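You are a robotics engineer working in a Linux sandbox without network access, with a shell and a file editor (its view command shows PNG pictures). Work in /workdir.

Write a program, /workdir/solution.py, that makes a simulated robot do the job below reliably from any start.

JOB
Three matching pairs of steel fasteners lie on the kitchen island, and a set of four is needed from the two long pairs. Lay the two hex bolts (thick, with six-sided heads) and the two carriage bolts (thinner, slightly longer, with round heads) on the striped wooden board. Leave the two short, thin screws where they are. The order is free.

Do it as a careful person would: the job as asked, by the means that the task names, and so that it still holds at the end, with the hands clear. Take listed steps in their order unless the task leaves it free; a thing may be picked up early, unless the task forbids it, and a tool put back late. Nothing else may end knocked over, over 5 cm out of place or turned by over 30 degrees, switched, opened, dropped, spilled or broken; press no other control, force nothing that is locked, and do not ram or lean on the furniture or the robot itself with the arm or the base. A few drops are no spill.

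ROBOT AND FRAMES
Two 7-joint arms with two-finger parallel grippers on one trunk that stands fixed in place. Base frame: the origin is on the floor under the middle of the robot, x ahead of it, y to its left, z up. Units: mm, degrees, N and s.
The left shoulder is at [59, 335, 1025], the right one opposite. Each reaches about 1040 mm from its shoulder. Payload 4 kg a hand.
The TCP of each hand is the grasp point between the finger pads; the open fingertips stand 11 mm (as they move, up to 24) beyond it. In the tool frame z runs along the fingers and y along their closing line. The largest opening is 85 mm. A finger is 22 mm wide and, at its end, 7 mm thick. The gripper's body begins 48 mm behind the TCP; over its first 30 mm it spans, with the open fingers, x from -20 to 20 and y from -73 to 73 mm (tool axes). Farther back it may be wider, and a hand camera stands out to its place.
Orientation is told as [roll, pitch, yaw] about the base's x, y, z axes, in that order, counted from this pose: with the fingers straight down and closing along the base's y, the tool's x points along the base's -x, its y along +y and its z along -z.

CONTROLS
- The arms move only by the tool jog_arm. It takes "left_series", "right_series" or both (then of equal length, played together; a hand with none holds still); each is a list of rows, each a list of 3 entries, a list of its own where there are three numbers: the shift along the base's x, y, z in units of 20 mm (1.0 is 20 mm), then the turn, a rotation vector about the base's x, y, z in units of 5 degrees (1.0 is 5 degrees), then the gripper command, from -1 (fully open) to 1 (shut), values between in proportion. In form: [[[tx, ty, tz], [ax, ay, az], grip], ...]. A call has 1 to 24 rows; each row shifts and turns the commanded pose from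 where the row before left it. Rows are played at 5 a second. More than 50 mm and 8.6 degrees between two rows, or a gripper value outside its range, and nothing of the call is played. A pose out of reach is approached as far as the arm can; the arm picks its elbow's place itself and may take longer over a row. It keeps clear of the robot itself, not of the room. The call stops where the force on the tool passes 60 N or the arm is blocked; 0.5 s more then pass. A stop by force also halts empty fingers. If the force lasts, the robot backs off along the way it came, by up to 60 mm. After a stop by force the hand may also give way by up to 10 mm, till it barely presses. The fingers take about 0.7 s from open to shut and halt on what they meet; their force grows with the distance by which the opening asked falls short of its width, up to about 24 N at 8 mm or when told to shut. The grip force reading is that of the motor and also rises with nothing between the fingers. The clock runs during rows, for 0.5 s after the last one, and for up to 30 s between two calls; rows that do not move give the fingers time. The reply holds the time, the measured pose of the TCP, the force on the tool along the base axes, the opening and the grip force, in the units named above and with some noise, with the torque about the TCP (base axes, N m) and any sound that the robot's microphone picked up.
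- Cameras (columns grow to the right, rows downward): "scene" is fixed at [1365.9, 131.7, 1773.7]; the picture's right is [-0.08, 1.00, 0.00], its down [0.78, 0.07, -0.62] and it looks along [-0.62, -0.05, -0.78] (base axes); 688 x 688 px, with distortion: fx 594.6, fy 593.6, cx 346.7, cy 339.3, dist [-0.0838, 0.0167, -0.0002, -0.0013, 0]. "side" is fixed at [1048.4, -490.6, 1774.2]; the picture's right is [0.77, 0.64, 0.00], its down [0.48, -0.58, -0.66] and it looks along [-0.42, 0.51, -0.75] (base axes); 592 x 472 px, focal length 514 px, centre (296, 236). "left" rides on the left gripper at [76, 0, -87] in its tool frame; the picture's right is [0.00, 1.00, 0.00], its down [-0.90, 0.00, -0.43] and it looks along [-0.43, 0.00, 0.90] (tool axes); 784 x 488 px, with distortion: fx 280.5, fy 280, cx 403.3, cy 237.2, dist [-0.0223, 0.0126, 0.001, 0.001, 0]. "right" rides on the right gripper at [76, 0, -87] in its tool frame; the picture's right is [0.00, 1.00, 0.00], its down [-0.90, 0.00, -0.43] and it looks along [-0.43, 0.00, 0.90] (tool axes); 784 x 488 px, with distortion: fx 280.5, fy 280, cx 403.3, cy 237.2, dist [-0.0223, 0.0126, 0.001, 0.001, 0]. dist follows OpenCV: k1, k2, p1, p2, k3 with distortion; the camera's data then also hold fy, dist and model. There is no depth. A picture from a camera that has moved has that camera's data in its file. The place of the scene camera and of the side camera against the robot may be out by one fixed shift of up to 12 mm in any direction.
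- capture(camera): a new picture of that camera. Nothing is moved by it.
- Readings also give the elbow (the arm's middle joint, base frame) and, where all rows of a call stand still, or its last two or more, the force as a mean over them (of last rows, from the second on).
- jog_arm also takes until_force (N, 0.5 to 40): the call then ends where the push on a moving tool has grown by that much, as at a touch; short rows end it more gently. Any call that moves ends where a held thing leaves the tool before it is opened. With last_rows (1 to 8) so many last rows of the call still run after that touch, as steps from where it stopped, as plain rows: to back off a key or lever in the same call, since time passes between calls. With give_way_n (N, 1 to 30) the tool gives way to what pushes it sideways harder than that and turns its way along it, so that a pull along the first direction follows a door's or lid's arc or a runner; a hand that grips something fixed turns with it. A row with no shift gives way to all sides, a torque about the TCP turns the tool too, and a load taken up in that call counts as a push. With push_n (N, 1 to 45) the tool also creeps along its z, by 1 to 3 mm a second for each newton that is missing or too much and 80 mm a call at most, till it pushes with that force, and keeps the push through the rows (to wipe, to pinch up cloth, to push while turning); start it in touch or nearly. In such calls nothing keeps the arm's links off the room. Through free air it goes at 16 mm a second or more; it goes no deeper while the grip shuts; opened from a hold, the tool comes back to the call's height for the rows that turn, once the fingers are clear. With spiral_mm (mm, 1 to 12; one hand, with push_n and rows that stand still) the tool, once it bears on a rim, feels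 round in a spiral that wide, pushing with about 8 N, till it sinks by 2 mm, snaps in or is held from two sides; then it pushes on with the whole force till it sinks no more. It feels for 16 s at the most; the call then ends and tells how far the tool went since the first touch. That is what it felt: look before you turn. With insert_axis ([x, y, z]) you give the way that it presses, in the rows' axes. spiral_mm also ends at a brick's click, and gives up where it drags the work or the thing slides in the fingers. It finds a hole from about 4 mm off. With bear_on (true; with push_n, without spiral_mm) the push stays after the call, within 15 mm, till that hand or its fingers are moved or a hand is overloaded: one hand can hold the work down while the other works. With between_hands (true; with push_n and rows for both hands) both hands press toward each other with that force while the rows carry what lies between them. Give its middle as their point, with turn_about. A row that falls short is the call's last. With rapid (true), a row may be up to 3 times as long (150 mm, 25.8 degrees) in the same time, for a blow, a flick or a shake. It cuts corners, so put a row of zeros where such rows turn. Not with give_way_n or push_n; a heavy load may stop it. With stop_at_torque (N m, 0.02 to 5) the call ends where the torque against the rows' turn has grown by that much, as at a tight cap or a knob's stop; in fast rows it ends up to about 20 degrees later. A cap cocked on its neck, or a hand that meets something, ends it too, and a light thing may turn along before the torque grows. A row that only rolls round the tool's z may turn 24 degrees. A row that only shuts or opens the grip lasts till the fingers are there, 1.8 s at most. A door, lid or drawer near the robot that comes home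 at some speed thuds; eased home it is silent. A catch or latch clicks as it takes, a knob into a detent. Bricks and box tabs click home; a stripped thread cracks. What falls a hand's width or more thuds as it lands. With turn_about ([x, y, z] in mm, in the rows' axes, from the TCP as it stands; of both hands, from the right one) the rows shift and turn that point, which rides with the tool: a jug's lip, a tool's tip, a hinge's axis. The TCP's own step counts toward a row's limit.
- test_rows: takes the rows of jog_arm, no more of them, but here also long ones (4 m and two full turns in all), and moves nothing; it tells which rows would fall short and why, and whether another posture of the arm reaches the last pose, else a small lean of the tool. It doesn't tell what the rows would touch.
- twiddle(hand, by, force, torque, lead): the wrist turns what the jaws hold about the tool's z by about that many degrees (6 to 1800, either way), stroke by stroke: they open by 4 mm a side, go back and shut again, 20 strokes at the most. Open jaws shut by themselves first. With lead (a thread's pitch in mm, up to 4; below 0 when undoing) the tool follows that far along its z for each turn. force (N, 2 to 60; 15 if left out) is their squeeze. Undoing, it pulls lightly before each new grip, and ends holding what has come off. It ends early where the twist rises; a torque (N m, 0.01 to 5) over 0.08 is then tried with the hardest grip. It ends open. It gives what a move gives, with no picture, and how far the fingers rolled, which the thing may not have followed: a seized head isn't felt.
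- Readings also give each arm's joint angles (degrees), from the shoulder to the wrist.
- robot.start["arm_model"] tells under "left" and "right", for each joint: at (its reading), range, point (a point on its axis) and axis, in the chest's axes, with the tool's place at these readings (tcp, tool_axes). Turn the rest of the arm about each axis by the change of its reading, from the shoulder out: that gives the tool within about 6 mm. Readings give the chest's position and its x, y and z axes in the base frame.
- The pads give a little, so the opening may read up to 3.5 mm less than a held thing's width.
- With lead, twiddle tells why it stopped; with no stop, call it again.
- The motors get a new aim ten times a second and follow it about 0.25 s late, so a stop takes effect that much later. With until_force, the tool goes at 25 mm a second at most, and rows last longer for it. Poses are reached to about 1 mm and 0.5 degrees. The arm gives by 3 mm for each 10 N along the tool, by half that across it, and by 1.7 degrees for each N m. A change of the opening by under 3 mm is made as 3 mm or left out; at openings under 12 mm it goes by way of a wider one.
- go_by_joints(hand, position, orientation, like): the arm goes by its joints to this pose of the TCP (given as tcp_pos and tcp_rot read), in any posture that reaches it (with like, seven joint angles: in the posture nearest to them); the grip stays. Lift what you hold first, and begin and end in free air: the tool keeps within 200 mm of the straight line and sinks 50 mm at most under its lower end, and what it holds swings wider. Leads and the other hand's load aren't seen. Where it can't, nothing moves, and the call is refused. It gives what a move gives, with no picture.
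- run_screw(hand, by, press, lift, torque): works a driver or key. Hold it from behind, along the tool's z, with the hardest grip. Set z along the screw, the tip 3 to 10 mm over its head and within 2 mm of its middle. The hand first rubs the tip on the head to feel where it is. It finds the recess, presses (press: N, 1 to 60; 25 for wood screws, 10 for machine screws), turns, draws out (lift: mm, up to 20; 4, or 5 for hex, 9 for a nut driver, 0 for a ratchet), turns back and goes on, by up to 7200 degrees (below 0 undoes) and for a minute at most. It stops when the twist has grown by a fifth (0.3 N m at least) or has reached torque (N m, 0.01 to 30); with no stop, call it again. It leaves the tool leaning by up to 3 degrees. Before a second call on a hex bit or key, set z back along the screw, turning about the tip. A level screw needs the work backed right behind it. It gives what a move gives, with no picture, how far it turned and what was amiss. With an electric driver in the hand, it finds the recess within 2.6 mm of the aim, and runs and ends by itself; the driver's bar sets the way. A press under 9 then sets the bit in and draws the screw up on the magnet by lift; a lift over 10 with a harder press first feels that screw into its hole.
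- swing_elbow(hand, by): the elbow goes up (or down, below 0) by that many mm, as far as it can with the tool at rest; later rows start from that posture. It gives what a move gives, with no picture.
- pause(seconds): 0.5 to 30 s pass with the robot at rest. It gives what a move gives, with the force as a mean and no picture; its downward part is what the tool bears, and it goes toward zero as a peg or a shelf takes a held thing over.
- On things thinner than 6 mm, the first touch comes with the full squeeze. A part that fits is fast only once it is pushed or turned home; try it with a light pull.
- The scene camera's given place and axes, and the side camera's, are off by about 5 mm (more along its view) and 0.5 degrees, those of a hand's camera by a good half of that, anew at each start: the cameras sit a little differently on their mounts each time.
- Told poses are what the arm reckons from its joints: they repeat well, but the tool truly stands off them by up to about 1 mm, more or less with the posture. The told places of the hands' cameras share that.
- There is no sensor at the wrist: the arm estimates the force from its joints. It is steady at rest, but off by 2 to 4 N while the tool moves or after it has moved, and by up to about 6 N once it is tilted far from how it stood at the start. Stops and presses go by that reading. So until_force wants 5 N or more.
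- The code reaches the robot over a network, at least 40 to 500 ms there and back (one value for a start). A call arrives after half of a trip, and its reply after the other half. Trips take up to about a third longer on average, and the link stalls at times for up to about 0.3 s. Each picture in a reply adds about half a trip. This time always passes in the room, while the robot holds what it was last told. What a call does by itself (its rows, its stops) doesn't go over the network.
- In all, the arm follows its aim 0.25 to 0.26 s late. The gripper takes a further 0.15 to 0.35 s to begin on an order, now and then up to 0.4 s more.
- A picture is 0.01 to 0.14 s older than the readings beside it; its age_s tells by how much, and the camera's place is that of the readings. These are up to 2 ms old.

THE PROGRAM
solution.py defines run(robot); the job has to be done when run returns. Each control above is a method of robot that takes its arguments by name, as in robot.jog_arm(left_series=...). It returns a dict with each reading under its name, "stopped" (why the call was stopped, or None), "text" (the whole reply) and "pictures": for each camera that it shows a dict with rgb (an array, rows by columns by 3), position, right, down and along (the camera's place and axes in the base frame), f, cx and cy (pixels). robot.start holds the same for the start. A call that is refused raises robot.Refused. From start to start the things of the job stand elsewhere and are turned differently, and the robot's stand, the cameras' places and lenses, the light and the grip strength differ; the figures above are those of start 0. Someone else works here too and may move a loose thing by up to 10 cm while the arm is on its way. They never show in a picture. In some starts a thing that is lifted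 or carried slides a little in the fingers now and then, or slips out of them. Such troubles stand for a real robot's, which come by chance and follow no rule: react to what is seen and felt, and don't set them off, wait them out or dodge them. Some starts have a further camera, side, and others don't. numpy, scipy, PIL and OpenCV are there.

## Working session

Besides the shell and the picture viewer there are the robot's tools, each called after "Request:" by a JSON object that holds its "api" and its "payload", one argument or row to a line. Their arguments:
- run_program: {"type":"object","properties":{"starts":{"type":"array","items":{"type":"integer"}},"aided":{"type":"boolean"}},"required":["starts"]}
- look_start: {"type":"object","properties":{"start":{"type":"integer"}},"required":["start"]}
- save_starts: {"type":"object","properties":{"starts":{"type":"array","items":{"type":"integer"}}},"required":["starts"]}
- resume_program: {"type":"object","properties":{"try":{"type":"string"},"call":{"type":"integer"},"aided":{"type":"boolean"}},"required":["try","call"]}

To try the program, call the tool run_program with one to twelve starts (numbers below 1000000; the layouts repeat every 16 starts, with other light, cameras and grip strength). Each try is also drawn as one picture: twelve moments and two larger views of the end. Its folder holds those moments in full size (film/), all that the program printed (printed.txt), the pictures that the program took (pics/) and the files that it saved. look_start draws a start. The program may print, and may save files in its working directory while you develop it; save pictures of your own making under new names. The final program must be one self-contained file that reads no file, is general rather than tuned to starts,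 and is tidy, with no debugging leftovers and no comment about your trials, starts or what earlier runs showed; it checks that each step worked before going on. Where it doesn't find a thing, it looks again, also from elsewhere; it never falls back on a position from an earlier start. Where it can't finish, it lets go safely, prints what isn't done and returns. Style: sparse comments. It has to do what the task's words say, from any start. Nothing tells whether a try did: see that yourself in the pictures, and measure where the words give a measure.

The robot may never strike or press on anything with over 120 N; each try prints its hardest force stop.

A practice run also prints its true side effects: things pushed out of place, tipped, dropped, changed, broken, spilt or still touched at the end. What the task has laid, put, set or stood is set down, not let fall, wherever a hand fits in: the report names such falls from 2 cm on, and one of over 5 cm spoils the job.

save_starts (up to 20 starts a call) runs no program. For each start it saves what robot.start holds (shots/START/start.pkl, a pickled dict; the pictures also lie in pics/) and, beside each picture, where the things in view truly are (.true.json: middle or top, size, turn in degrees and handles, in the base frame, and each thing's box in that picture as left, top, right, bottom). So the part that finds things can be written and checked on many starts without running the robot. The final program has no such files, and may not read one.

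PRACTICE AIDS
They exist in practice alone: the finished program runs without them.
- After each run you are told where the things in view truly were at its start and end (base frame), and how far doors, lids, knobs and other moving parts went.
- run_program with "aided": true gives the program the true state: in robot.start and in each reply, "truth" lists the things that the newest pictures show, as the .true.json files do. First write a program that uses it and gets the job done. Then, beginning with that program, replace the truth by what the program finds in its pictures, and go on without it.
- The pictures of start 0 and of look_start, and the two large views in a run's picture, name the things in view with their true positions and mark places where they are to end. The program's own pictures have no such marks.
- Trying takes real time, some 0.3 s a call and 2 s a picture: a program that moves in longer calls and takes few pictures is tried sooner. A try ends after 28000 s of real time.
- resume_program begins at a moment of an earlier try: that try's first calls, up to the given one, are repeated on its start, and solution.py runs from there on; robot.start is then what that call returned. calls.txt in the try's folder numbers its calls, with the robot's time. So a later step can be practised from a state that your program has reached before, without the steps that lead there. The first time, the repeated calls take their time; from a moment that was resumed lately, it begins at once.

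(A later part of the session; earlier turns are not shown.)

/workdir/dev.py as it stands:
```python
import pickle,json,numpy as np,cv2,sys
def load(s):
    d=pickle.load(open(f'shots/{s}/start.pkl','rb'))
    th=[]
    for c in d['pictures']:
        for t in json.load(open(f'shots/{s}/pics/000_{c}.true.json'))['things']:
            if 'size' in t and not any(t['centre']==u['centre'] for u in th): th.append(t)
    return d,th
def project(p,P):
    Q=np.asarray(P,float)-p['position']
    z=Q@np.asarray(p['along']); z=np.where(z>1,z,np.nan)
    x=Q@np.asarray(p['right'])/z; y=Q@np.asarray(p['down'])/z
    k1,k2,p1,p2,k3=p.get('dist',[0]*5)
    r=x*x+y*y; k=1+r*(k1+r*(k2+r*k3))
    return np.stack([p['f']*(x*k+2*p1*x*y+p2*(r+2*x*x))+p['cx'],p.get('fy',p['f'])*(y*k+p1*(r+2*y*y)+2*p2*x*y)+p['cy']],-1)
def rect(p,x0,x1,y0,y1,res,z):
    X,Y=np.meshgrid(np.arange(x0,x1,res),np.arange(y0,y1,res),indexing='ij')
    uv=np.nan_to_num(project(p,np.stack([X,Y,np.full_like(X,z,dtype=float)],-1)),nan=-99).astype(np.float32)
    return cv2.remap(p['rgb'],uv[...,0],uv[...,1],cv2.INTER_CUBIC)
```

```bash
cd /workdir; cat > exp1.py <<'E'
import numpy as np, pickle
from scipy.spatial.transform import Rotation as Rot
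TOP=900.;R0=np.diag([-1.,1,-1])
SH={'left':np.array([59,335,1025.]),'right':np.array([59,-335,1025.])}
def wrap(a,m=360): return (a+m/2)%m-m/2
def axes(h,t):
    return Rot.from_euler('yz',[-t,h],degrees=True).as_matrix()@np.diag([1.,-1,-1])
def ext(w): return 11+13/14*57.15*(np.sqrt(1-((w/2-5)/57.15)**2)-0.755)
def span(hand,p,h,t): return np.linalg.norm(p-309.5*axes(h,t)[:,2]-SH[hand])
def az(hand,p): return np.degrees(np.arctan2(p[1]-SH[hand][1],p[0]-SH[hand][0]))
def pull(hand,p,h,t,m=724):
    w=p-309.5*axes(h,t)[:,2]-SH[hand]; r=np.hypot(*w[:2]); a=np.sqrt(m*m-w[2]**2)
    return p if r<=a else p-np.r_[w[:2]*(1-a/r),0]
class Arm:
    def __init__(s,robot,hand):
        s.r=robot;s.hand=hand;s.last=robot.start;s.w=85
    def pose(s):
        return np.array(s.last[s.hand+'_tcp_pos']),Rot.from_euler('xyz',s.last[s.hand+'_tcp_rot'],degrees=True).as_matrix()@R0
    def ht(s):
        p,R=s.pose(); h=np.degrees(np.arctan2(R[0,1],-R[1,1])); a=az(s.hand,p)
        return a+wrap(h-a),np.degrees(np.arctan2(R[2,0],-R[2,2]))
    def jog(s,rows,**k):
        s.last=s.r.jog_arm(**{s.hand+'_series':rows},**k)
        if s.last['stopped']: print('   stopped',s.last['stopped'])
        return s.last
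    def g(s): return float(1-2*s.w/85)
    def go(s,p,h,t,step=40):
        p0,Ra=s.pose();h0,t0=s.ht(); a=az(s.hand,p); h=a+wrap(h-a)
        n=int(max(np.linalg.norm(p-p0)/step,np.hypot(h-h0,t-t0)/7.5))+1
        rows=[];pa=p0
        for i in range(1,n+1):
            u=i/n; hh=h0+(h-h0)*u; tt=t0+(t-t0)*u; q=pull(s.hand,p0+(p-p0)*u,hh,tt); R=axes(hh,tt)
            rows.append([list((q-pa)/20),list(Rot.from_matrix(R@Ra.T).as_rotvec(degrees=True)/5),s.g()]); pa=q;Ra=R
        for i in range(0,n,24): s.jog(rows[i:i+24])
        print('  go',np.round(q,1),'err',np.round(s.pose()[0]-q,1),np.round(np.array(s.ht())-[h,t],1),s.last[s.hand+'_joint angles'],s.last['clock'])
    def grip(s,w):
        s.w=w; s.jog([[[0,0,0],[0,0,0],s.g()]])
        print('  grip',w,s.last[s.hand+'_gripper_width'],s.last[s.hand+'_gripper_force'],s.last[s.hand+'_contact_force'],s.pose()[0])
    def touch(s,d):
        s.jog([[[0,0,-d/20/10],[0,0,0],s.g()]]*10,until_force=5)
        print('  touch',s.pose()[0],s.last[s.hand+'_contact_force'],s.last['clock'])
def tcp(c,h,t,w,clear):
    R=axes(h,t); low=R[:,2]*ext(w)-11*R[:,0]*min(1,t/20)
    return np.r_[c[:2]-low[:2],c[2]+clear+ext(w)*np.cos(np.radians(t))+11*np.sin(np.radians(t))]
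def run(robot):
    T={}
    tr=robot.start['truth']; print(type(tr)); tr=tr['things'] if isinstance(tr,dict) else tr
    bolts=[t for t in tr if 'bolt' in t['name']]; board=[t for t in tr if 'board' in t['name']][0]
    arms={h:Arm(robot,h) for h in SH}; data=[]
    def cap(a,tag):
        r=robot.capture(camera=a.hand); data.append((tag,a.hand,r)); return r
    for h,a in arms.items():
        a.last=robot.go_by_joints(hand=h,position=[400,SH[h][1],1150],orientation=[0,0,180],like=[0,10,0,80,0,90,0]); print(a.last['text'])
        cap(a,'park')
    for i,b in enumerate(bolts):
        c=np.array(b['centre']);c[2]=TOP; hand=min(SH,key=lambda h:np.linalg.norm(SH[h]-c)); a=arms[hand]
        ax=b['yaw']+90; L=b['size'][1]; D=12 if 'hex' in b['name'] else 8
        spot=np.array(board['centre'])+[-50,np.sign(SH[hand][1])*(35+70*(i%2)),0]; spot[2]=924
        best=None
        for t in range(0,60,5):
            for k in range(4):
                h=ax+90*k; w=L if k%2 else D
                if abs(wrap(h-az(hand,c)))>120: continue
                if span(hand,tcp(c,h,t,w,35),h,t)>722: continue
                if span(hand,tcp(spot,az(hand,spot),t,w,12),az(hand,spot),t)>722: continue
                cost=t+(k%2)*20+abs(wrap(h-az(hand,c)))/20
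                if best is None or cost<best[0]: best=(cost,h,t,k%2,w)
        print(b,hand,best)
        _,h,t,end,w=best
        a.w=85
        a.go(tcp(c,az(hand,c),25,w,170),az(hand,c),25); cap(a,'high')
        a.go(tcp(c,h,t,w,65),h,t); r=cap(a,'look')
        nb=[x for x in (r['truth']['things'] if isinstance(r['truth'],dict) else r['truth']) if x['name']==b['name']]
        nb=min(nb,key=lambda x:np.linalg.norm(np.array(x['centre'])-c)); print(' now',nb)
        c[:2]=nb['centre'][:2]
        a.w=85 if end else 36
        a.go(tcp(c,h,t,w,35),h,t); a.go(tcp(c,h,t,w,6),h,t); cap(a,'low')
        if not end:
            a.touch(12); print('  expected',tcp(c,h,t,a.w,0),a.last[hand+'_gripper_width'])
        a.go(tcp(c,h,t,w,1.5),h,t)
        a.grip(0); cap(a,'grip')
        a.go(tcp(c,h,t,w,35),h,t,15); cap(a,'lift'); print(a.last[hand+'_gripper_width'])
        h2=az(hand,spot)
        a.go(tcp(spot,h2,t,w,12),h2,t,25); cap(a,'carry'); print(a.last[hand+'_gripper_width'])
        a.touch(16); print('  expected',tcp(spot,h2,t,w,1.5))
        a.grip(85 if end else 30)
        a.go(tcp(spot,h2,t,w,70),h2,t); a.grip(85); cap(a,'placed')
        if i==len(bolts)-1 or True: a.go(np.array([400,SH[hand][1],1150]),0,0)
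    pickle.dump(data,open('data.pkl','wb'))
E
cp exp1.py solution.py
```

```text
(no output)
```

Request:
{"api": "run_program", "payload": {
  "starts": [10],
  "aided": true
}}

```text
start 10: the program ran to its end; ended at 122 s after 86 calls; force stops 0; side effects: none; picture: runs/003_start10/film.png
truly, at the start (base frame, mm): hex bolt middle [749.0, -443.0, 909.0], turned -139.0 degrees; striped board middle [810.0, 65.0, 912.0], turned 2.0 degrees; hex bolt middle [847.0, -398.0, 909.0], turned 135.0 degrees; carriage bolt middle [867.0, 477.0, 907.0], turned 173.0 degrees; carriage bolt middle [909.0, 347.0, 907.0], turned -5.0 degrees; machine screw middle [600.0, 63.0, 905.0], turned 0.0 degrees; machine screw middle [601.0, -87.0, 905.0], turned 40.0 degrees
truly, at the end (base frame, mm): hex bolt middle [761.0, 29.0, 933.0], turned -63.0 degrees; striped board middle [810.0, 65.0, 912.0], turned 2.0 degrees; hex bolt middle [762.0, -41.0, 933.0], turned 113.0 degrees; carriage bolt middle [925.0, 447.0, 907.0], turned 155.0 degrees; carriage bolt middle [762.0, 170.0, 931.0], turned -12.0 degrees; machine screw middle [601.0, -87.0, 905.0], turned 40.0 degrees; machine screw middle [600.0, 63.0, 905.0], turned 0.0 degrees
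truly, parts that move: island left drawer slides from 0 (shut) to 280 (open) mm: 0 at the start, 0 to 0 on the way, 0 at the end; island right drawer slides from 0 (shut) to 280 (open) mm: 0 at the start, 0 to 0 on the way, 0 at the end
-2.0, 34.0, -10.3, 59.0, 24.5] 86.0
0.0
  go [761.   99.7 956.2] err [ 0.7 -0.6 -0.5] [0.2 0. ] [19.3, 43.2, 2.6, 66.8, -3.2, 40.0, 2.3] 90.0
0.0
   stopped stopped in row 8 (left hand): the force on the tool changed by as much as was asked; the commanded pose now lies on the row's line, as far along as the tool got
  touch [761.6  99.4 949.8] [-1.5, -0.8, 2.6] 92.3
  expected [761.00528562  99.6629927  945.66355798]
  grip 85 85.3 0.1 [-1.4, -1.5, 3.2] [761.4  99.3 950.2]
  go [ 761.    99.7 1014.2] err [-0.5 -0.3 -0.3] [-0.2  0.2] [19.0, 40.6, 2.4, 61.0, -3.0, 48.4, 2.6] 94.8
  grip 85 85.3 0.1 [-0.4, -2.6, 2.4] [ 760.7   99.3 1013.9]
  go [ 400.  335. 1150.] err [ 0.7 -0.9 -0.5] [ 0.1 -0.1] [8.7, 3.5, 10.2, 84.0, -0.3, 92.7, 1.3] 99.5
{'name': 'carriage bolt', 'centre': [909.0, 347.0, 907.0], 'size': [14.0, 67.0, 15.0], 'yaw': -5.0, 'tilt': 0, 'foot_top_z': [900.0, 915.0]} left (np.float64(55.290441393035245), 355.0, 35, 1, 67.0)
  go [ 826.   345.8 1090. ] err [-1.3  0.1  0.3] [-0.2  0. ] [0.5, 52.0, 10.2, 21.9, -9.5, 81.4, 2.7] 103.6
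  go [908.3 347.1 985.2] err [0.3 0.8 2.4] [-0.2  0.2] [-1.6, 58.1, 5.8, 33.1, -12.1, 54.4, 12.3] 105.1
 now {'name': 'carriage bolt', 'centre': [909.0, 347.0, 907.0], 'size': [14.0, 67.0, 15.0], 'yaw': -5.0, 'tilt': 0, 'foot_top_z': [900.0, 915.0]}
  go [908.3 347.1 955.2] err [ 0.5 -0.8  0.2] [0.3 0. ] [-0.5, 58.8, 7.9, 37.5, -14.3, 49.7, 13.2] 106.0
  go [908.3 347.1 926.2] err [ 0.3  0.  -1. ] [0.3 0. ] [-0.6, 59.7, 7.3, 41.1, -14.5, 45.2, 14.1] 106.7
  go [908.3 347.1 921.7] err [-0.9  0.5 -2.1] [-0.2 -0.4] [-0.8, 59.9, 6.9, 41.3, -14.6, 45.1, 14.9] 107.6
  grip 0 65.9 34.2 [0.3, -1.4, 5.6] [907.4 347.6 920.8]
  go [908.3 347.1 955.2] err [-0.5  0.1 -1. ] [-0.2 -0.2] [-0.8, 58.7, 7.4, 37.6, -14.1, 49.8, 13.8] 110.7
65.9
  go [759.3 170.2 956.2] err [0.7 0.8 0.1] [0.3 0. ] [17.0, 38.3, 7.6, 79.3, -10.6, 27.9, 8.2] 113.4
65.9
   stopped stopped in row 10 (left hand): the force on the tool changed by as much as was asked; the commanded pose now lies on the row's line, as far along as the tool got
  touch [760.1 169.8 944.9] [-2.0, -1.7, 3.9] 116.2
  expected [759.31751668 170.16064158 945.6792382 ]
  grip 85 85.3 0.1 [-1.7, -1.6, 3.1] [760.1 169.8 944.8]
  go [ 759.3  170.2 1014.2] err [-0.4  0.4  0.1] [-0.1  0.2] [17.0, 34.9, 8.1, 74.3, -9.6, 36.0, 7.5] 118.5
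  grip 85 85.3 0.1 [-2.2, -1.2, 2.5] [ 758.9  170.4 1014.1]
  go [ 400.  335. 1150.] err [0.5 0.9 0.6] [ 0.  -0.2] [12.6, 3.5, 15.3, 83.8, -1.2, 93.1, 2.6] 122.3
```

```bash
cd /workdir; ls runs/003_start10 runs/003_start10/pics | head -30; sed -n 36,200p runs/003_start10/printed.txt | cut -c1-170 | head -82; head -20 runs/003_start10/calls.txt | cut -c1-150
```

```text
runs/003_start10:
calls.txt
data.pkl
film
film.png
pics
printed.txt
solution.py

runs/003_start10/pics:
000_left.json
000_left.png
000_right.json
000_right.png
000_scene.json
000_scene.png
000_side.json
000_side.png
003_left.json
003_left.png
006_right.json
006_right.png
008_right.json
008_right.png
010_right.json
010_right.png
014_right.json
014_right.png
019_right.json
019_right.png
right_joint angles: [-6.9, 3.7, -6.5, 83.7, 0.5, 92.6, 0.4]
right_elbow: [84.8, -339.0, 1445.0]
chest position: [-0.0, 0.1, 1024.8]
chest axes: [[1.0, 0.0, 0.0], [0.0, 1.0, 0.0], [0.0, 0.0, 1.0]]
{'name': 'hex bolt', 'centre': [749.0, -443.0, 909.0], 'size': [18.0, 59.0, 19.0], 'yaw': -139.0, 'tilt': 0, 'foot_top_z': [899.0, 919.0]} right (np.float64(27.0052071515
  go [ 748.8 -443.  1096.4] err [ 0.3 -1.6  0. ] [ 0.  -0.3] [-7.4, 37.2, 5.5, 49.5, -4.6, 68.6, 3.0] 18.5
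  go [ 748.9 -442.9  991.4] err [0.4 0.6 0.5] [-0.1  0.4] [8.5, 44.8, 22.8, 56.6, 1.6, 62.0, -44.2] 20.4
 now {'name': 'hex bolt', 'centre': [749.0, -443.0, 909.0], 'size': [18.0, 59.0, 19.0], 'yaw': -139.0, 'tilt': 0, 'foot_top_z': [899.0, 919.0]}
  go [ 748.9 -442.9  961.4] err [-1.   0.3  0. ] [-0.1 -0.1] [8.6, 46.0, 22.5, 59.8, 1.4, 58.2, -44.7] 21.9
  go [ 748.9 -442.9  932.4] err [ 0.9 -1.2  0.4] [ 0.4 -0.1] [8.5, 47.3, 22.2, 62.8, 1.1, 53.7, -44.9] 22.8
   stopped stopped in row 10 (right hand): the force on the tool changed by as much as was asked; the commanded pose now lies on the row's line, as far along as the tool 
  touch [ 749.6 -443.2  925.4] [-2.4, 0.8, 2.2] 25.5
  expected [ 749.27147875 -443.31230057  925.14081548] 36.0
  go [ 748.9 -442.9  927.9] err [ 0.1  0.4 -0.4] [-0.2 -0.1] [8.8, 47.6, 22.4, 63.2, 1.1, 53.2, -45.7] 26.3
  grip 0 9.9 33.8 [-1.9, -0.1, -0.3] [ 749.  -442.5  927.5]
  go [ 748.9 -442.9  961.4] err [-0.3 -0.2  0.9] [-0.1  0.1] [8.7, 46.1, 22.7, 59.6, 1.5, 58.3, -44.9] 28.9
9.9
  go [759.8  29.9 962.4] err [ 0.2  0.9 -0.1] [-0.   0.1] [25.7, 54.8, -4.5, 39.9, 4.3, 60.3, -1.3] 33.4
9.9
   stopped stopped in row 10 (right hand): the force on the tool changed by as much as was asked; the commanded pose now lies on the row's line, as far along as the tool 
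  touch [760.4  30.  951.6] [-0.3, -0.2, 0.5] 36.2
  expected [759.84858943  29.92116283 951.89429712]
  grip 30 29.5 0.0 [-0.4, -0.2, 0.1] [760.3  30.  951.6]
  go [ 759.8   29.9 1020.4] err [-0.5 -0.  -0.7] [-0.1  0. ] [26.0, 54.7, -4.5, 29.6, 3.9, 70.8, -0.8] 38.5
  grip 85 85.3 0.0 [-0.7, -0.1, 1.2] [ 759.5   30.1 1020.7]
  go [ 400. -335. 1150.] err [ 0.8 -0.2 -0.7] [0.5 0. ] [3.3, 3.6, 5.0, 83.9, -0.4, 92.6, 2.1] 44.1
{'name': 'hex bolt', 'centre': [847.0, -398.0, 909.0], 'size': [18.0, 59.0, 19.0], 'yaw': 135.0, 'tilt': 0, 'foot_top_z': [899.0, 919.0]} right (np.float64(37.47855156642
  go [ 820.1 -395.8 1096.4] err [-0.8 -0.1  0.7] [-0.3 -0.4] [-4.0, 52.6, 7.3, 19.1, -6.9, 83.8, 1.4] 47.8
  go [ 843.6 -401.4  991. ] err [ 0.6  0.4 -1.7] [-0.1  0. ] [-19.2, 63.3, -14.6, 22.7, -17.1, 76.6, 61.0] 50.6
 now {'name': 'hex bolt', 'centre': [847.0, -398.0, 909.0], 'size': [18.0, 59.0, 19.0], 'yaw': 135.0, 'tilt': 0, 'foot_top_z': [899.0, 919.0]}
  go [ 843.6 -401.4  961. ] err [-0.6 -0.3  0.5] [0.  0.5] [-20.4, 62.7, -15.4, 29.6, -17.6, 70.8, 63.7] 52.1
  go [ 843.6 -401.4  932. ] err [ 1.4 -0.2  1.6] [0.1 0. ] [-20.4, 64.1, -15.4, 31.4, -17.5, 68.2, 64.8] 52.8
   stopped stopped in row 9 (right hand): the force on the tool changed by as much as was asked; the commanded pose now lies on the row's line, as far along as the tool g
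  touch [ 844.2 -401.3  925.2] [-0.9, 0.3, 3.2] 55.3
  expected [ 844.20117162 -400.79882838  924.83072602] 35.6
  go [ 843.6 -401.4  927.5] err [0.4 0.3 0.3] [0. 0.] [-20.5, 63.7, -15.6, 33.4, -17.5, 66.5, 65.4] 56.1
  grip 0 9.9 33.8 [-0.4, -0.2, 1.6] [ 843.3 -401.2  927.9]
  go [ 843.6 -401.4  961. ] err [-0.5 -0.3 -1.2] [ 0.1 -0.2] [-19.9, 63.4, -15.1, 27.7, -17.1, 72.2, 62.9] 58.7
9.9
  go [755.6 -41.8 962. ] err [ 1.5 -0.9 -0.2] [0.2 0.1] [26.0, 42.6, 7.6, 69.8, -10.4, 33.0, 8.0] 63.1
9.9
   stopped stopped in row 10 (right hand): the force on the tool changed by as much as was asked; the commanded pose now lies on the row's line, as far along as the tool 
  touch [756.8 -42.4 951.8] [0.5, -0.6, 2.4] 65.8
  expected [755.62055766 -41.84298929 951.4636657 ]
  grip 30 29.5 0.1 [0.6, -0.4, 1.3] [756.8 -42.4 951.8]
  go [ 755.6  -41.8 1020. ] err [-0.5  0.7  0.5] [-0.2 -0.3] [26.8, 40.0, 8.9, 63.5, -9.2, 42.3, 5.7] 68.7
  grip 85 85.3 0.1 [-1.9, -0.5, 1.6] [ 755.5  -41.3 1020.7]
  go [ 400. -335. 1150.] err [ 0.4 -0.2 -0.3] [0.1 0.5] [16.6, 2.9, 19.3, 84.7, -1.3, 92.2, 2.8] 73.5
{'name': 'carriage bolt', 'centre': [867.0, 477.0, 907.0], 'size': [14.0, 67.0, 15.0], 'yaw': 173.0, 'tilt': 0, 'foot_top_z': [900.0, 915.0]} left (np.float64(50.84837612
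  go [ 814.5  467.8 1090. ] err [-0.1 -0.1  0.2] [-0.1 -0.1] [-9.5, 52.9, 6.4, 19.9, -6.2, 82.4, 1.9] 76.8
  go [868.1 476.9 985.2] err [-0.6 -0.1  0.4] [0.2 0. ] [-14.5, 58.8, -1.3, 29.2, -10.1, 64.0, 23.2] 78.2
 now {'name': 'carriage bolt', 'centre': [867.0, 477.0, 907.0], 'size': [14.0, 67.0, 15.0], 'yaw': 173.0, 'tilt': 0, 'foot_top_z': [900.0, 915.0]}
  go [868.1 476.9 955.2] err [ 0.2 -0.2  2.3] [-0.3  0. ] [-14.9, 59.4, -2.0, 33.2, -10.4, 59.7, 24.7] 79.9
  go [868.1 476.9 926.2] err [ 0.9 -0.2  3.5] [0.2 0.4] [-14.9, 59.6, -2.2, 38.0, -10.6, 54.2, 25.2] 80.7
  go [868.1 476.9 921.7] err [-0.6  0.6 -6.5] [-0.4 -0.3] [-15.1, 60.4, -2.4, 38.6, -10.5, 53.6, 25.9] 82.4
  grip 0 0.0 23.7 [-4.0, -1.1, 11.6] [868.7 477.5 925.8]
   stopped stopped in row 2 (left hand): the held thing left the tool; the commanded pose is now the measured one
  go [868.1 476.9 955.2] err [ -1.2  -0.3 -10.4] [-0.1 -0.6] [-14.9, 59.9, -2.0, 34.0, -10.3, 59.0, 24.5] 86.0
0.0
  go [761.   99.7 956.2] err [ 0.7 -0.6 -0.5] [0.2 0. ] [19.3, 43.2, 2.6, 66.8, -3.2, 40.0, 2.3] 90.0
0.0
   stopped stopped in row 8 (left hand): the force on the tool changed by as much as was asked; the commanded pose now lies on the row's line, as far along as the tool go
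  touch [761.6  99.4 949.8] [-1.5, -0.8, 2.6] 92.3
  expected [761.00528562  99.6629927  945.66355798]
  grip 85 85.3 0.1 [-1.4, -1.5, 3.2] [761.4  99.3 950.2]
  go [ 761.    99.7 1014.2] err [-0.5 -0.3 -0.3] [-0.2  0.2] [19.0, 40.6, 2.4, 61.0, -3.0, 48.4, 2.6] 94.8
  grip 85 85.3 0.1 [-0.4, -2.6, 2.4] [ 760.7   99.3 1013.9]
  go [ 400.  335. 1150.] err [ 0.7 -0.9 -0.5] [ 0.1 -0.1] [8.7, 3.5, 10.2, 84.0, -0.3, 92.7, 1.3] 99.5
{'name': 'carriage bolt', 'centre': [909.0, 347.0, 907.0], 'size': [14.0, 67.0, 15.0], 'yaw': -5.0, 'tilt': 0, 'foot_top_z': [900.0, 915.0]} left (np.float64(55.290441393
  go [ 826.   345.8 1090. ] err [-1.3  0.1  0.3] [-0.2  0. ] [0.5, 52.0, 10.2, 21.9, -9.5, 81.4, 2.7] 103.6
  go [908.3 347.1 985.2] err [0.3 0.8 2.4] [-0.2  0.2] [-1.6, 58.1, 5.8, 33.1, -12.1, 54.4, 12.3] 105.1
 now {'name': 'carriage bolt', 'centre': [909.0, 347.0, 907.0], 'size': [14.0, 67.0, 15.0], 'yaw': -5.0, 'tilt': 0, 'foot_top_z': [900.0, 915.0]}
  go [908.3 347.1 955.2] err [ 0.5 -0.8  0.2] [0.3 0. ] [-0.5, 58.8, 7.9, 37.5, -14.3, 49.7, 13.2] 106.0
  go [908.3 347.1 926.2] err [ 0.3  0.  -1. ] [0.3 0. ] [-0.6, 59.7, 7.3, 41.1, -14.5, 45.2, 14.1] 106.7
  go [908.3 347.1 921.7] err [-0.9  0.5 -2.1] [-0.2 -0.4] [-0.8, 59.9, 6.9, 41.3, -14.6, 45.1, 14.9] 107.6
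  grip 0 65.9 34.2 [0.3, -1.4, 5.6] [907.4 347.6 920.8]
  go [908.3 347.1 955.2] err [-0.5  0.1 -1. ] [-0.2 -0.2] [-0.8, 58.7, 7.4, 37.6, -14.1, 49.8, 13.8] 110.7
65.9
  go [759.3 170.2 956.2] err [0.7 0.8 0.1] [0.3 0. ] [17.0, 38.3, 7.6, 79.3, -10.6, 27.9, 8.2] 113.4
65.9
   stopped stopped in row 10 (left hand): the force on the tool changed by as much as was asked; the commanded pose now lies on the row's line, as far along as the tool g
  touch [760.1 169.8 944.9] [-2.0, -1.7, 3.9] 116.2
1 7.9 s go_by_joints
2 8.0 s capture
3 15.7 s go_by_joints
4 15.7 s capture
5 18.5 s jog_arm
6 18.5 s capture
7 20.4 s jog_arm
8 20.4 s capture
9 21.9 s jog_arm
10 22.8 s jog_arm
11 22.8 s capture
12 25.5 s jog_arm
13 26.3 s jog_arm
14 27.6 s jog_arm
15 27.7 s capture
16 28.9 s jog_arm
17 29.0 s capture
18 33.4 s jog_arm
19 33.5 s capture
20 36.2 s jog_arm
```

View /workdir/runs/003_start10/film.png

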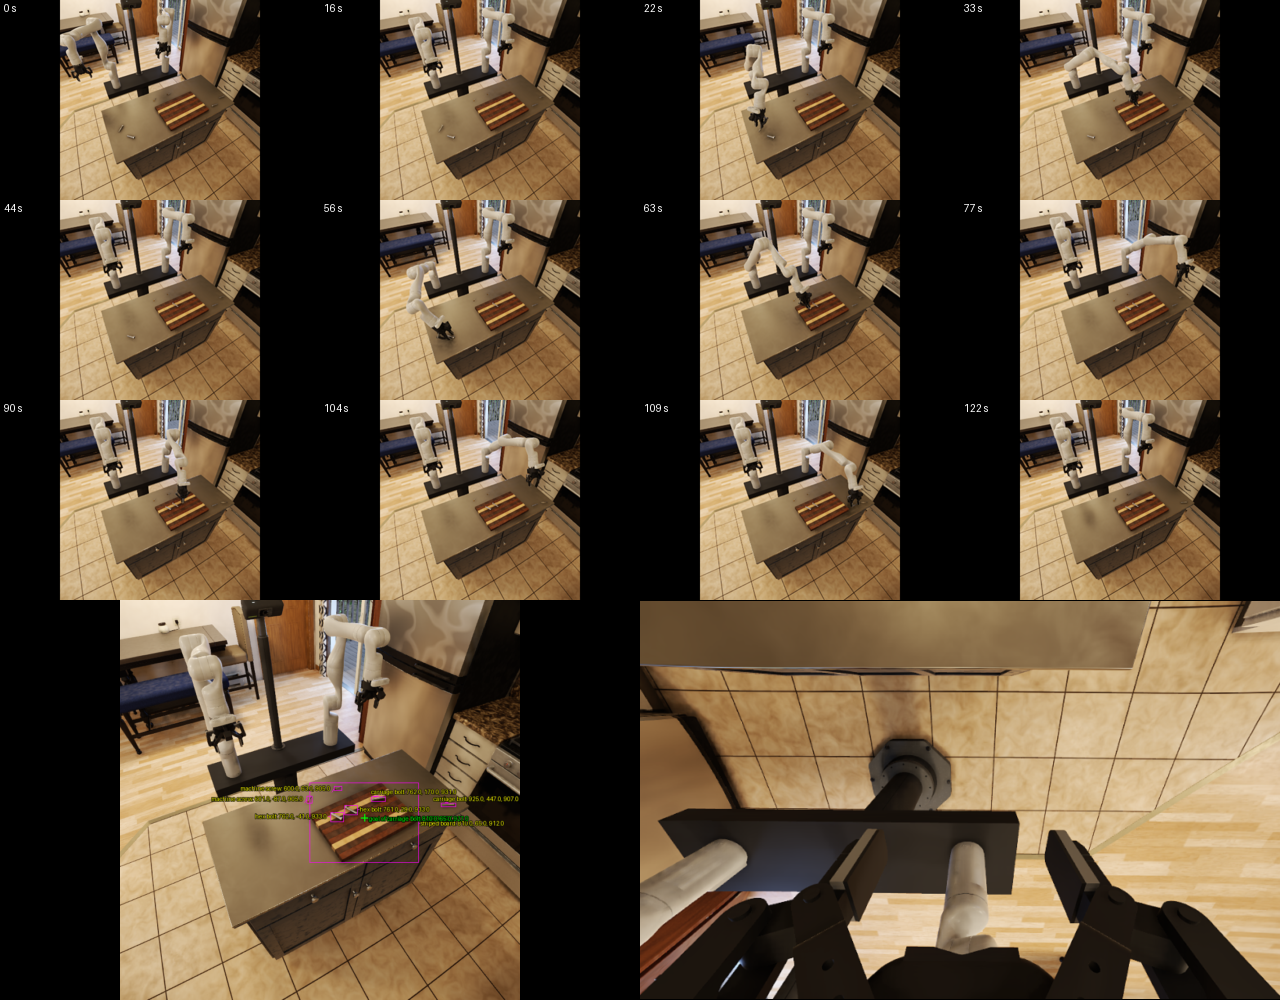

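```bash
cd /workdir; python3 - <<'E'
import pickle,cv2,numpy as np
D=pickle.load(open('runs/003_start10/data.pkl','rb'))
print([ (i,d[0]) for i,d in enumerate(D)])
print(D[3][2].keys())
idx=[2,3,5,17,18,19,24,26,29]
ims=[cv2.resize(D[i][2]['pictures'][D[i][1]]['rgb'],None,fx=.75,fy=.75,interpolation=cv2.INTER_AREA) for i in idx]
cv2.imwrite('m0.png',np.vstack([np.hstack(ims[i:i+3]) for i in (0,3,6)])[:,:,::-1])
E
```

```text
[(0, 'park'), (1, 'park'), (2, 'high'), (3, 'look'), (4, 'low'), (5, 'grip'), (6, 'lift'), (7, 'carry'), (8, 'placed'), (9, 'high'), (10, 'look'), (11, 'low'), (12, 'grip'), (13, 'lift'), (14, 'carry'), (15, 'placed'), (16, 'high'), (17, 'look'), (18, 'low'), (19, 'grip'), (20, 'lift'), (21, 'carry'), (22, 'placed'), (23, 'high'), (24, 'look'), (25, 'low'), (26, 'grip'), (27, 'lift'), (28, 'carry'), (29, 'placed')]
dict_keys(['stopped', 'text', 'taken', 'truth', 'pictures'])
```

View /workdir/m0.png

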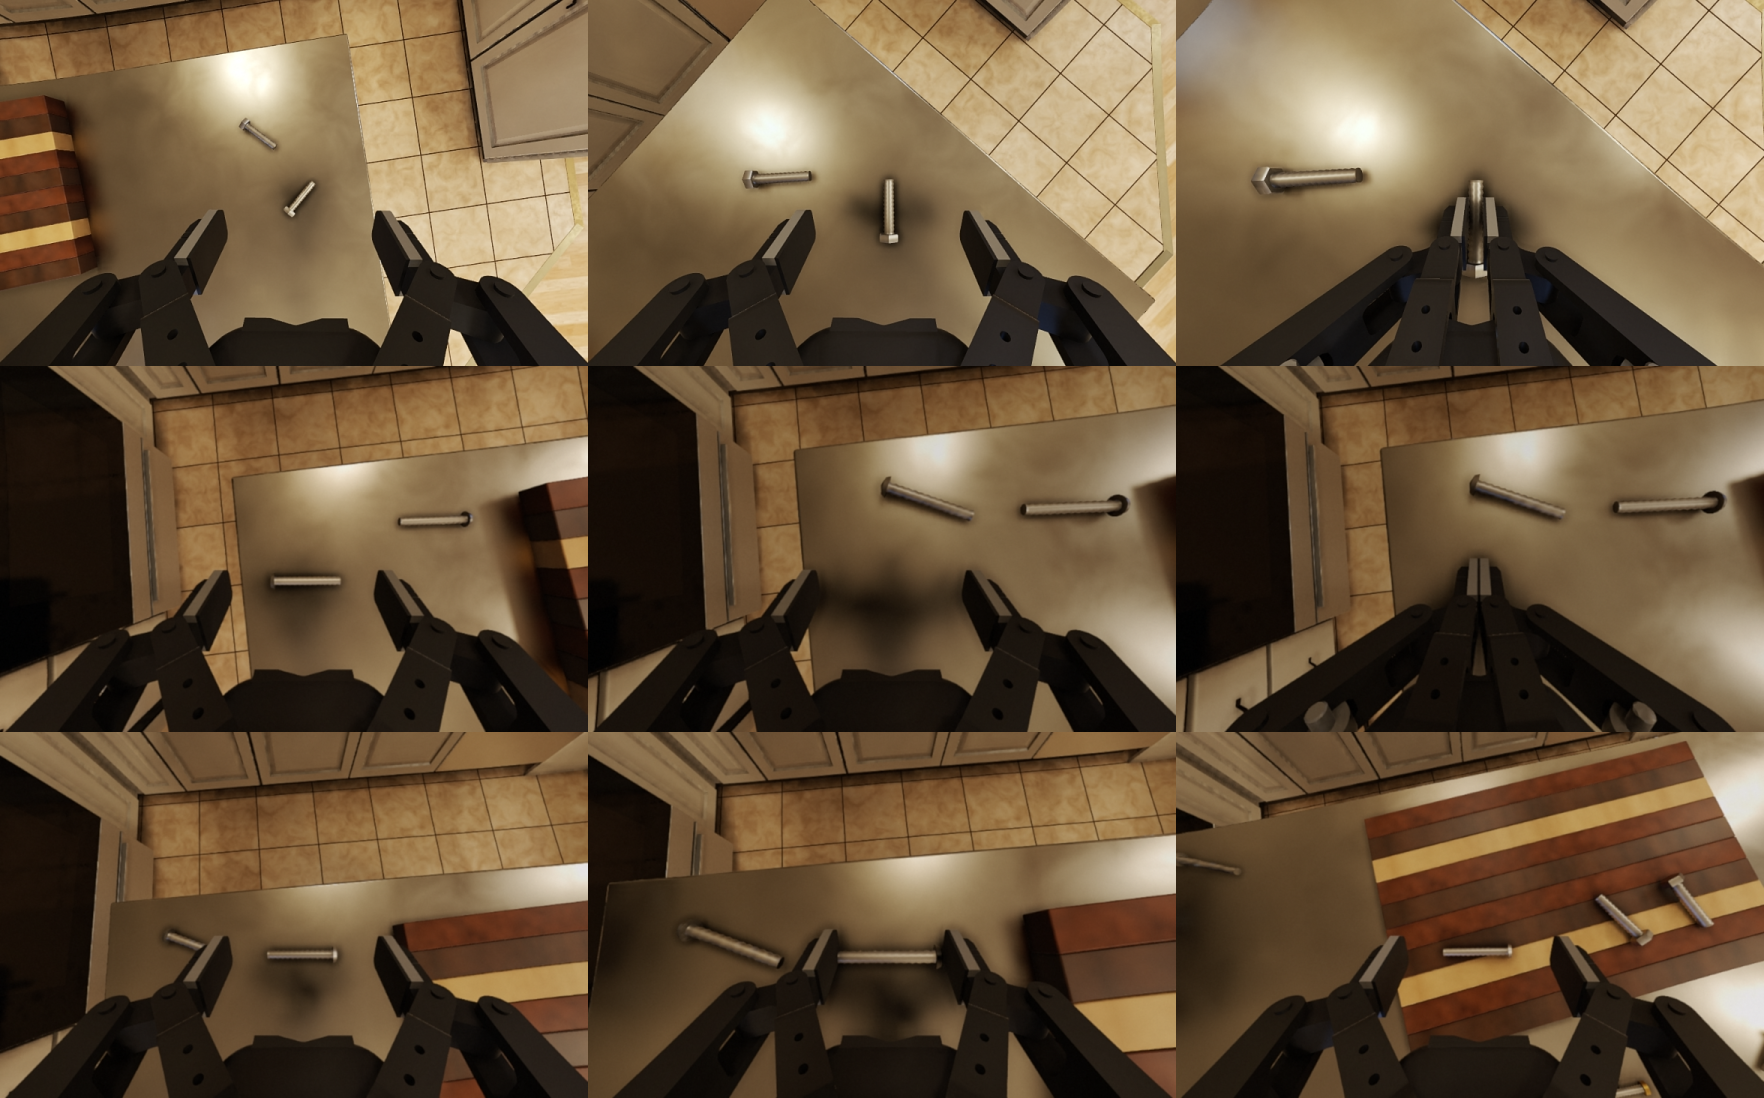

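```bash
cd /workdir; mkdir -p src; cat > src/a_head.py <<'E'
"""Lay the four long bolts from the kitchen island on the striped board.

The fixed cameras find the board, the island's top and likely fasteners. A hand camera
measures each from close by; long ones are gripped, carried low and set down by touch.
Units are mm, degrees and N, in the base frame.
"""
from dataclasses import dataclass
from itertools import product

import cv2
import numpy as np
from scipy import ndimage
from scipy.spatial.transform import Rotation

TOP_Z = 900.0
TOP_SIZE = (1100.0, 480.0)
BOARD_SIZE = (380.0, 250.0)
BOARD_Z = TOP_Z + 24.0
STRIPE = BOARD_SIZE[1] / 11
BOLTS = 4
AXIS_HEIGHT = 6.5
FASTENER_HEIGHT = 19.0
BOLT_LENGTHS = (51.0, 82.0)

HANDS = ("left", "right")
OPEN = 85.0
WRIST_TO_TCP = 309.5
WRIST_REACH = 722.0


# ---------------------------------------------------------------- geometry

def wrap(angle, period=360.0):
    return (angle + period / 2) % period - period / 2


def unit(angle):
    return np.array([np.cos(np.radians(angle)), np.sin(np.radians(angle))])


def bearing(vector):
    return float(np.degrees(np.arctan2(vector[1], vector[0])))


@dataclass
class Rect:
    """A flat rectangle; its length lies along `angle`."""
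    centre: np.ndarray
    angle: float
    length: float
    width: float
    score: float = 0.0

    def local(self, points):
        offset = np.asarray(points)[..., :2] - self.centre
        return offset @ unit(self.angle), offset @ unit(self.angle + 90)

    def world(self, along, across):
        return (self.centre + np.multiply.outer(along, unit(self.angle))
                + np.multiply.outer(across, unit(self.angle + 90)))

    def distance(self, points):
        """Distance from the outline, negative inside."""
        along, across = self.local(points)
        a, b = np.abs(along) - self.length / 2, np.abs(across) - self.width / 2
        return np.hypot(np.maximum(a, 0), np.maximum(b, 0)) + np.minimum(np.maximum(a, b), 0)

    def spine(self):
        return self.world(np.linspace(-0.5, 0.5, 7) * self.length, np.zeros(7))


E
cat > src/b_view.py <<'E'
# ---------------------------------------------------------------- pictures

def finger_reach(opening):
    """How far the fingertips stand beyond the TCP; they swing forward as they close."""
    return 11.0 + 53.0 * (np.sqrt(1 - ((opening / 2 - 5) / 57.15) ** 2) - 0.755)


def hand_boxes(opening):
    """The gripper as boxes of (x, y, z) ranges in the tool frame."""
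    tip, half = finger_reach(opening), opening / 2
    boxes = [((-26, 26), (-42, 42), (-80, -48))]
    for side in (-1, 1):
        boxes += [((-11, 11), (side * half, side * (half + 8)), (tip - 38, tip)),
                  ((-14, 14), (side * (half + 2), side * (half + 22)), (tip - 50, tip - 30)),
                  ((-20, 20), (side * (half - 4), side * (half + 32)), (-75, tip - 44))]
    return boxes


class View:
    """A camera picture that can be resampled as seen from straight above."""

    def __init__(self, picture):
        self.camera = picture
        self.position = np.array(picture["position"], float)
        self.axes = np.array([picture[key] for key in ("right", "down", "along")], float)
        self.rgb = np.asarray(picture["rgb"], np.float32)
        self.clear = np.zeros(self.rgb.shape[:2], np.uint8)
        self.clear[2:-2, 2:-2] = 1

    def project(self, points):
        camera = self.camera
        ray = (points - self.position) @ self.axes.T
        depth = np.maximum(ray[..., 2], 1e-3)
        x, y = np.clip(ray[..., 0] / depth, -3, 3), np.clip(ray[..., 1] / depth, -3, 3)
        k1, k2, p1, p2, k3 = camera.get("dist", (0, 0, 0, 0, 0))
        r2 = x * x + y * y
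        bent = np.minimum(r2, (np.hypot(*self.clear.shape) * 0.6 / camera["f"]) ** 2)
        gain = 1 + bent * (k1 + bent * (k2 + bent * k3))
        u = x * gain + 2 * p1 * x * y + p2 * (r2 + 2 * x * x)
        v = y * gain + 2 * p2 * x * y + p1 * (r2 + 2 * y * y)
        return np.stack([camera["f"] * u + camera["cx"] - 0.5,
                         camera.get("fy", camera["f"]) * v + camera["cy"] - 0.5], -1)

    def hide_hand(self, tcp, axes, opening):
        hidden = np.zeros_like(self.clear)
        for box in hand_boxes(opening):
            corners = self.project(tcp + np.array(list(product(*box))) @ axes.T)
            cv2.fillConvexPoly(hidden, cv2.convexHull(np.round(corners).astype(np.int32)), 1)
        self.clear[cv2.dilate(hidden, np.ones((21, 21), np.uint8)) > 0] = 0

    def sample(self, xy, z):
        """Colours at a grid of places on the level z, and which of them are in sight."""
        pixels = self.project(np.dstack([xy, np.full(xy.shape[:2], z)])).astype(np.float32)
        rgb = cv2.remap(self.rgb, pixels, None, cv2.INTER_LINEAR, borderMode=cv2.BORDER_REPLICATE)
        return rgb, cv2.remap(self.clear, pixels, None, cv2.INTER_NEAREST) > 0

    def pixel_size(self, xy, z):
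        """The length on the level z that one pixel covers."""
        points = np.array([[0, 0, 0], [1, 0, 0], [0, 1, 0]]) + np.append(xy, z)
        pixels = self.project(points)
        return 1 / np.sqrt(max(abs(np.linalg.det(pixels[1:] - pixels[0])), 1e-6))


def grid(centre, angle, half_length, half_width, step):
    """Places of a turned raster whose rows run along `angle`."""
    columns, rows = round(half_length / step), round(half_width / step)
    along, across = np.meshgrid(np.arange(-columns, columns + 1), np.arange(-rows, rows + 1))
    return Rect(np.asarray(centre[:2], float), angle, 0, 0).world(along * step, across * step)


def log_light(rgb):
    return np.log(rgb + 20.0)


def shifted(image, rows, columns=0):
    return cv2.warpAffine(image, np.float32([[1, 0, columns], [0, 1, rows]]), image.shape[::-1])


def line_sum(image, length):
    return cv2.boxFilter(image, -1, (int(length) | 1, 1), normalize=False, borderType=cv2.BORDER_CONSTANT)


def best_rect(score_map, centre, radius, angles, size, step):
    """The best-scoring pose within `radius` of `centre`; score_map rates a turned raster."""
    best = None
    for angle in angles:
        xy = grid(centre, angle, radius + size[0] / 2 + 30, radius + size[1] / 2 + 30, step)
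        score = score_map(xy, step)
        away = np.linalg.norm(xy - centre, axis=-1)
        score = np.where(away <= radius, score - 1e-5 * away, -np.inf)
        peak = np.unravel_index(np.argmax(score), score.shape)
        if best is None or score[peak] > best.score:
            best = Rect(xy[peak], float(angle), *size, float(score[peak]))
    return best


def find_board(view, centre, radius, angles=range(0, 180, 3)):
    """Match the two pale and the four red stripes; the score is near 1 for a full view."""
    def score_map(xy, step):
        rgb, seen = view.sample(xy, BOARD_Z)
        light = cv2.blur(log_light(rgb), (3, 3))
        seen = seen.astype(np.float32)
        pitch = STRIPE / step
        green, redness = light[..., 1], light[..., 0] - light[..., 1]
        pale = green - np.maximum(shifted(green, pitch), shifted(green, -pitch))
        pale = (np.clip(pale / 0.25, 0, 2) - 1) * seen * shifted(seen, pitch) * shifted(seen, -pitch)
        red = [(np.clip((redness - shifted(redness, side * pitch)) / 0.04, 0, 2) - 1)
               * seen * shifted(seen, side * pitch) for side in (-1, 1)]
        votes = shifted(pale, 3 * pitch) + shifted(pale, -3 * pitch)
        for side, layer in zip((-1, 1), red):
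            votes += 0.25 * (shifted(layer, -side * 5 * pitch) + shifted(layer, -side * pitch))
        return line_sum(votes, BOARD_SIZE[0] / step) * step / BOARD_SIZE[0] / 3

    rough = best_rect(score_map, np.asarray(centre, float), radius, angles, BOARD_SIZE, 6.0)
    return best_rect(score_map, rough.centre, 14, rough.angle + np.arange(-3, 3.1, 0.5), BOARD_SIZE, 2.0)


def find_top(views, board):
    """The island's top: the rectangle round the board with sharp edges and a plain inside."""
    length, width = TOP_SIZE

    def score_map(xy, step):
        total = 0
        for view in views:
            rgb, seen = view.sample(xy, TOP_Z)
            light = log_light(rgb)
            seen &= board.distance(xy) > 35
            seen = cv2.erode(seen.astype(np.float32), np.ones((3, 3), np.uint8))
            down, across = (np.abs(cv2.Sobel(light, -1, *order, scale=0.25)).max(-1) for order in ((0, 1), (1, 0)))
            long_edge, short_edge = (
                cv2.dilate(np.clip((a - b) / 0.12, 0, 1), np.ones((3, 3), np.uint8)) * seen - 0.3 * seen
                for a, b in ((down, across), (across, down)))
            long_edge, short_edge = line_sum(long_edge, length / step), line_sum(short_edge.T, width / step).T
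            busy = np.clip(np.hypot(down, across) / 0.06 - 1, 0, 1) * seen
            inside = (round(length / step - 6) | 1, round(width / step - 6) | 1)
            total = total - 3 * cv2.blur(busy, inside, borderType=cv2.BORDER_CONSTANT)
            for side in (-0.5, 0.5):
                edges = shifted(long_edge, side * width / step) + shifted(short_edge, 0, side * length / step)
                total = total + edges * step / (2 * (length + width))
        along, aside = Rect(board.centre, bearing(xy[0, 1] - xy[0, 0]), 0, 0).local(xy)
        return np.where((np.abs(along) < length / 2) & (np.abs(aside) < width / 2), total, -9.0)

    rough = best_rect(score_map, board.centre, 480, range(0, 180, 3), TOP_SIZE, 10.0)
    return best_rect(score_map, rough.centre, 30, rough.angle + np.arange(-2, 2.1, 0.5), TOP_SIZE, 4.0)


E
cat src/a_head.py src/b_view.py > lib.py
cat > t_board.py <<'E'
from dev import load
from lib import *
import time,sys
res={}
for s in range(32):
    d,th=load(s); b=[t for t in th if t['name'][0]=='s'][0]; o=f'{s:2d}'
    for c in ('scene','side'):
        v=View(d['pictures'][c]); t=time.time()
        B=find_board(v,(500,0),950); t1=time.time()
        T=find_top([v],B)
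        o+=f" | {B.score:.2f} {np.round(B.centre-b['centre'][:2])} {wrap(B.angle-b['yaw']-90,180):.1f} top {T.score:.2f} {np.round(T.centre)} {T.angle}"
    print(o, round(t1-t,1), round(time.time()-t1,1))
E
python3 t_board.py
```

```text
 0 | 0.76 [-12.   2.] 0.0 top 0.35 [857. -70.] 90.0 | 0.76 [-1. 11.] 0.0 top 0.34 [868. -67.] 90.5 1.0 0.4
 1 | 0.77 [15. -3.] 0.5 top 0.12 [773. 497.] 90.5 | 0.76 [-2. -1.] 0.5 top 0.48 [756. -19.] 89.5 1.1 0.5
 2 | 0.78 [-1.  2.] 0.0 top 0.03 [1013.  289.] -0.5 | 0.80 [1. 3.] 0.5 top 0.36 [709. -13.] 90.5 1.1 0.4
 3 | 0.78 [12.  4.] 0.5 top -0.07 [943. 480.] 75.5 | 0.75 [-1. -4.] 0.0 top 0.35 [742. -61.] 90.0 1.1 0.4
 4 | 0.77 [-8.  0.] -0.5 top 0.42 [727. -38.] 90.0 | 0.74 [-9.  4.] -1.0 top 0.08 [733. 442.] 89.0 1.3 0.5
 5 | 0.81 [-13. -10.] -0.5 top -0.24 [934. 234.] 37.5 | 0.73 [-1.  0.] 0.0 top 0.28 [ 690. -124.] 90.0 1.2 0.5
 6 | 0.78 [-2. -2.] 0.0 top 0.57 [736. -66.] 90.0 | 0.75 [4. 0.] 0.0 top 0.16 [734. 332.] 91.5 1.2 0.5
 7 | 0.80 [-12. -15.] -0.5 top 0.42 [722.  10.] 90.0 | 0.79 [-10.   5.] -0.5 top 0.42 [724.  36.] 90.0 1.2 0.5
 8 | 0.78 [18. -6.] 0.0 top 0.14 [744. 310.] 91.0 | 0.78 [-1.  4.] 0.0 top -0.11 [1138.   -5.] 5.5 1.2 0.5
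 9 | 0.80 [-6.  0.] 0.0 top 0.52 [701. -68.] 90.5 | 0.80 [ 1. -9.] 0.0 top -0.02 [909. 466.] 53.0 1.2 0.5
10 | 0.73 [-13.   3.] 0.5 top 0.55 [725.   2.] 90.5 | 0.78 [-1.  1.] 0.0 top 0.40 [737.  -4.] 91.0 1.2 0.5
11 | 0.77 [7. 9.] -0.5 top 0.06 [1050.  275.] 179.0 | 0.78 [-2. -2.] 0.0 top 0.36 [731. -25.] 89.5 1.3 0.5
12 | 0.73 [14. -6.] 0.5 top 0.30 [ 740. -130.] 91.0 | 0.80 [ 4. -4.] 0.0 top 0.14 [730. 374.] 89.5 1.2 0.5
13 | 0.75 [ 1. 18.] -0.5 top -0.13 [712. 287.] 97.0 | 0.73 [-4.  4.] 0.0 top 0.26 [804.  82.] 45.0 1.3 0.5
14 | 0.76 [ 11. -18.] 0.0 top 0.46 [477. 560.] 135.0 | 0.77 [12.  5.] 0.5 top 0.16 [217. 839.] 136.0 1.3 0.5
15 | 0.80 [14. 23.] 0.0 top 0.48 [743.   9.] 90.0 | 0.78 [-1. -2.] 0.0 top 0.08 [724. 365.] 91.0 1.2 0.5
16 | 0.01 [-1044.   -46.] -1.5 top 0.12 [ 10. 290.] 71.0 | 0.74 [  3. -25.] 0.0 top 0.28 [ 872. -327.] 90.0 1.2 0.5
17 | 0.72 [-7. -6.] 0.5 top 0.16 [749. -24.] 90.0 | 0.74 [-6. 10.] 0.0 top 0.50 [752. -10.] 90.0 1.2 0.5
18 | 0.77 [-7.  2.] -0.5 top -0.06 [1017.  273.] -1.5 | 0.76 [-1.  7.] 0.5 top 0.43 [713. -12.] 90.0 1.2 0.5
19 | 0.76 [-10.   1.] 0.5 top -0.15 [1054.  343.] 49.0 | 0.73 [-14.  19.] 0.5 top 0.44 [729. -40.] 90.5 1.2 0.4
20 | 0.74 [3. 5.] -0.5 top 0.33 [738. -29.] 90.0 | 0.77 [1. 4.] 0.0 top 0.24 [736. -24.] 90.5 1.2 0.5
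21 | 0.78 [-3. -2.] 0.0 top 0.30 [ 690. -130.] 90.5 | 0.68 [-5.  0.] 0.0 top 0.07 [ 690. -352.] 88.5 1.3 0.5
22 | 0.80 [-2.  8.] -1.0 top 0.17 [736. 332.] 90.0 | 0.81 [  8. -14.] -0.5 top 0.15 [742. 302.] 90.5 1.2 0.5
23 | 0.75 [ 0. -3.] 0.0 top 0.56 [734.  28.] 90.5 | 0.76 [-10.  -1.] 0.0 top 0.27 [718. 287.] 91.5 1.2 0.5
24 | 0.71 [-5.  4.] 0.0 top 0.33 [721. -73.] 89.5 | 0.68 [ 6. 13.] 0.0 top 0.37 [732. -66.] 89.5 1.1 0.4
25 | 0.78 [ 4. -0.] -0.5 top 0.33 [708. -68.] 89.5 | 0.76 [ 6. -1.] 0.0 top 0.30 [712. -75.] 90.0 1.1 0.4
26 | 0.74 [ 5. -4.] 0.5 top 0.50 [747.  -6.] 91.0 | 0.76 [1. 1.] 0.0 top 0.10 [735. 348.] 91.0 1.1 0.4
27 | 0.76 [-0.  6.] -0.5 top -0.09 [1206.   58.] 5.0 | 0.79 [ 2. -8.] -0.5 top 0.17 [ 737. -293.] 90.5 1.1 0.4
28 | 0.75 [-1. -3.] -0.5 top 0.56 [ 721. -127.] 90.0 | 0.76 [-4. 20.] 0.0 top 0.44 [ 714. -110.] 90.0 1.2 0.4
29 | 0.65 [ 0. -0.] 0.5 top 0.31 [802.  75.] 45.5 | 0.02 [-929.  457.] 5.0 top 0.11 [-315.  812.] 80.0 1.1 0.4
30 | 0.74 [16.  9.] -0.5 top 0.36 [490. 586.] 134.5 | 0.72 [ 3. 10.] 0.0 top 0.19 [646. 417.] 135.5 1.1 0.4
31 | 0.75 [ 7. -4.] -0.5 top 0.51 [736. -14.] 90.0 | 0.76 [ 1. -0.] 0.0 top 0.52 [734. -22.] 90.0 1.2 0.5
```

```bash
cd /workdir; python3 - <<'E'
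from dev import *
ims=[]
for s,c in ((16,'scene'),(29,'side'),(19,'scene'),(27,'scene')):
    d,th=load(s); p=d['pictures'][c]
    a=rect(p,300,1300,-800,800,2.5,900); im=cv2.resize(p['rgb'],None,fx=400/p['rgb'].shape[0],fy=400/p['rgb'].shape[0],interpolation=cv2.INTER_AREA)
    k=np.zeros((400,510,3),np.uint8); k[:,:im.shape[1]]=im
    ims.append(np.hstack([k,a]))
cv2.imwrite('m0.png',np.vstack(ims)[:,:,::-1])
E
```

```text
(no output)
```

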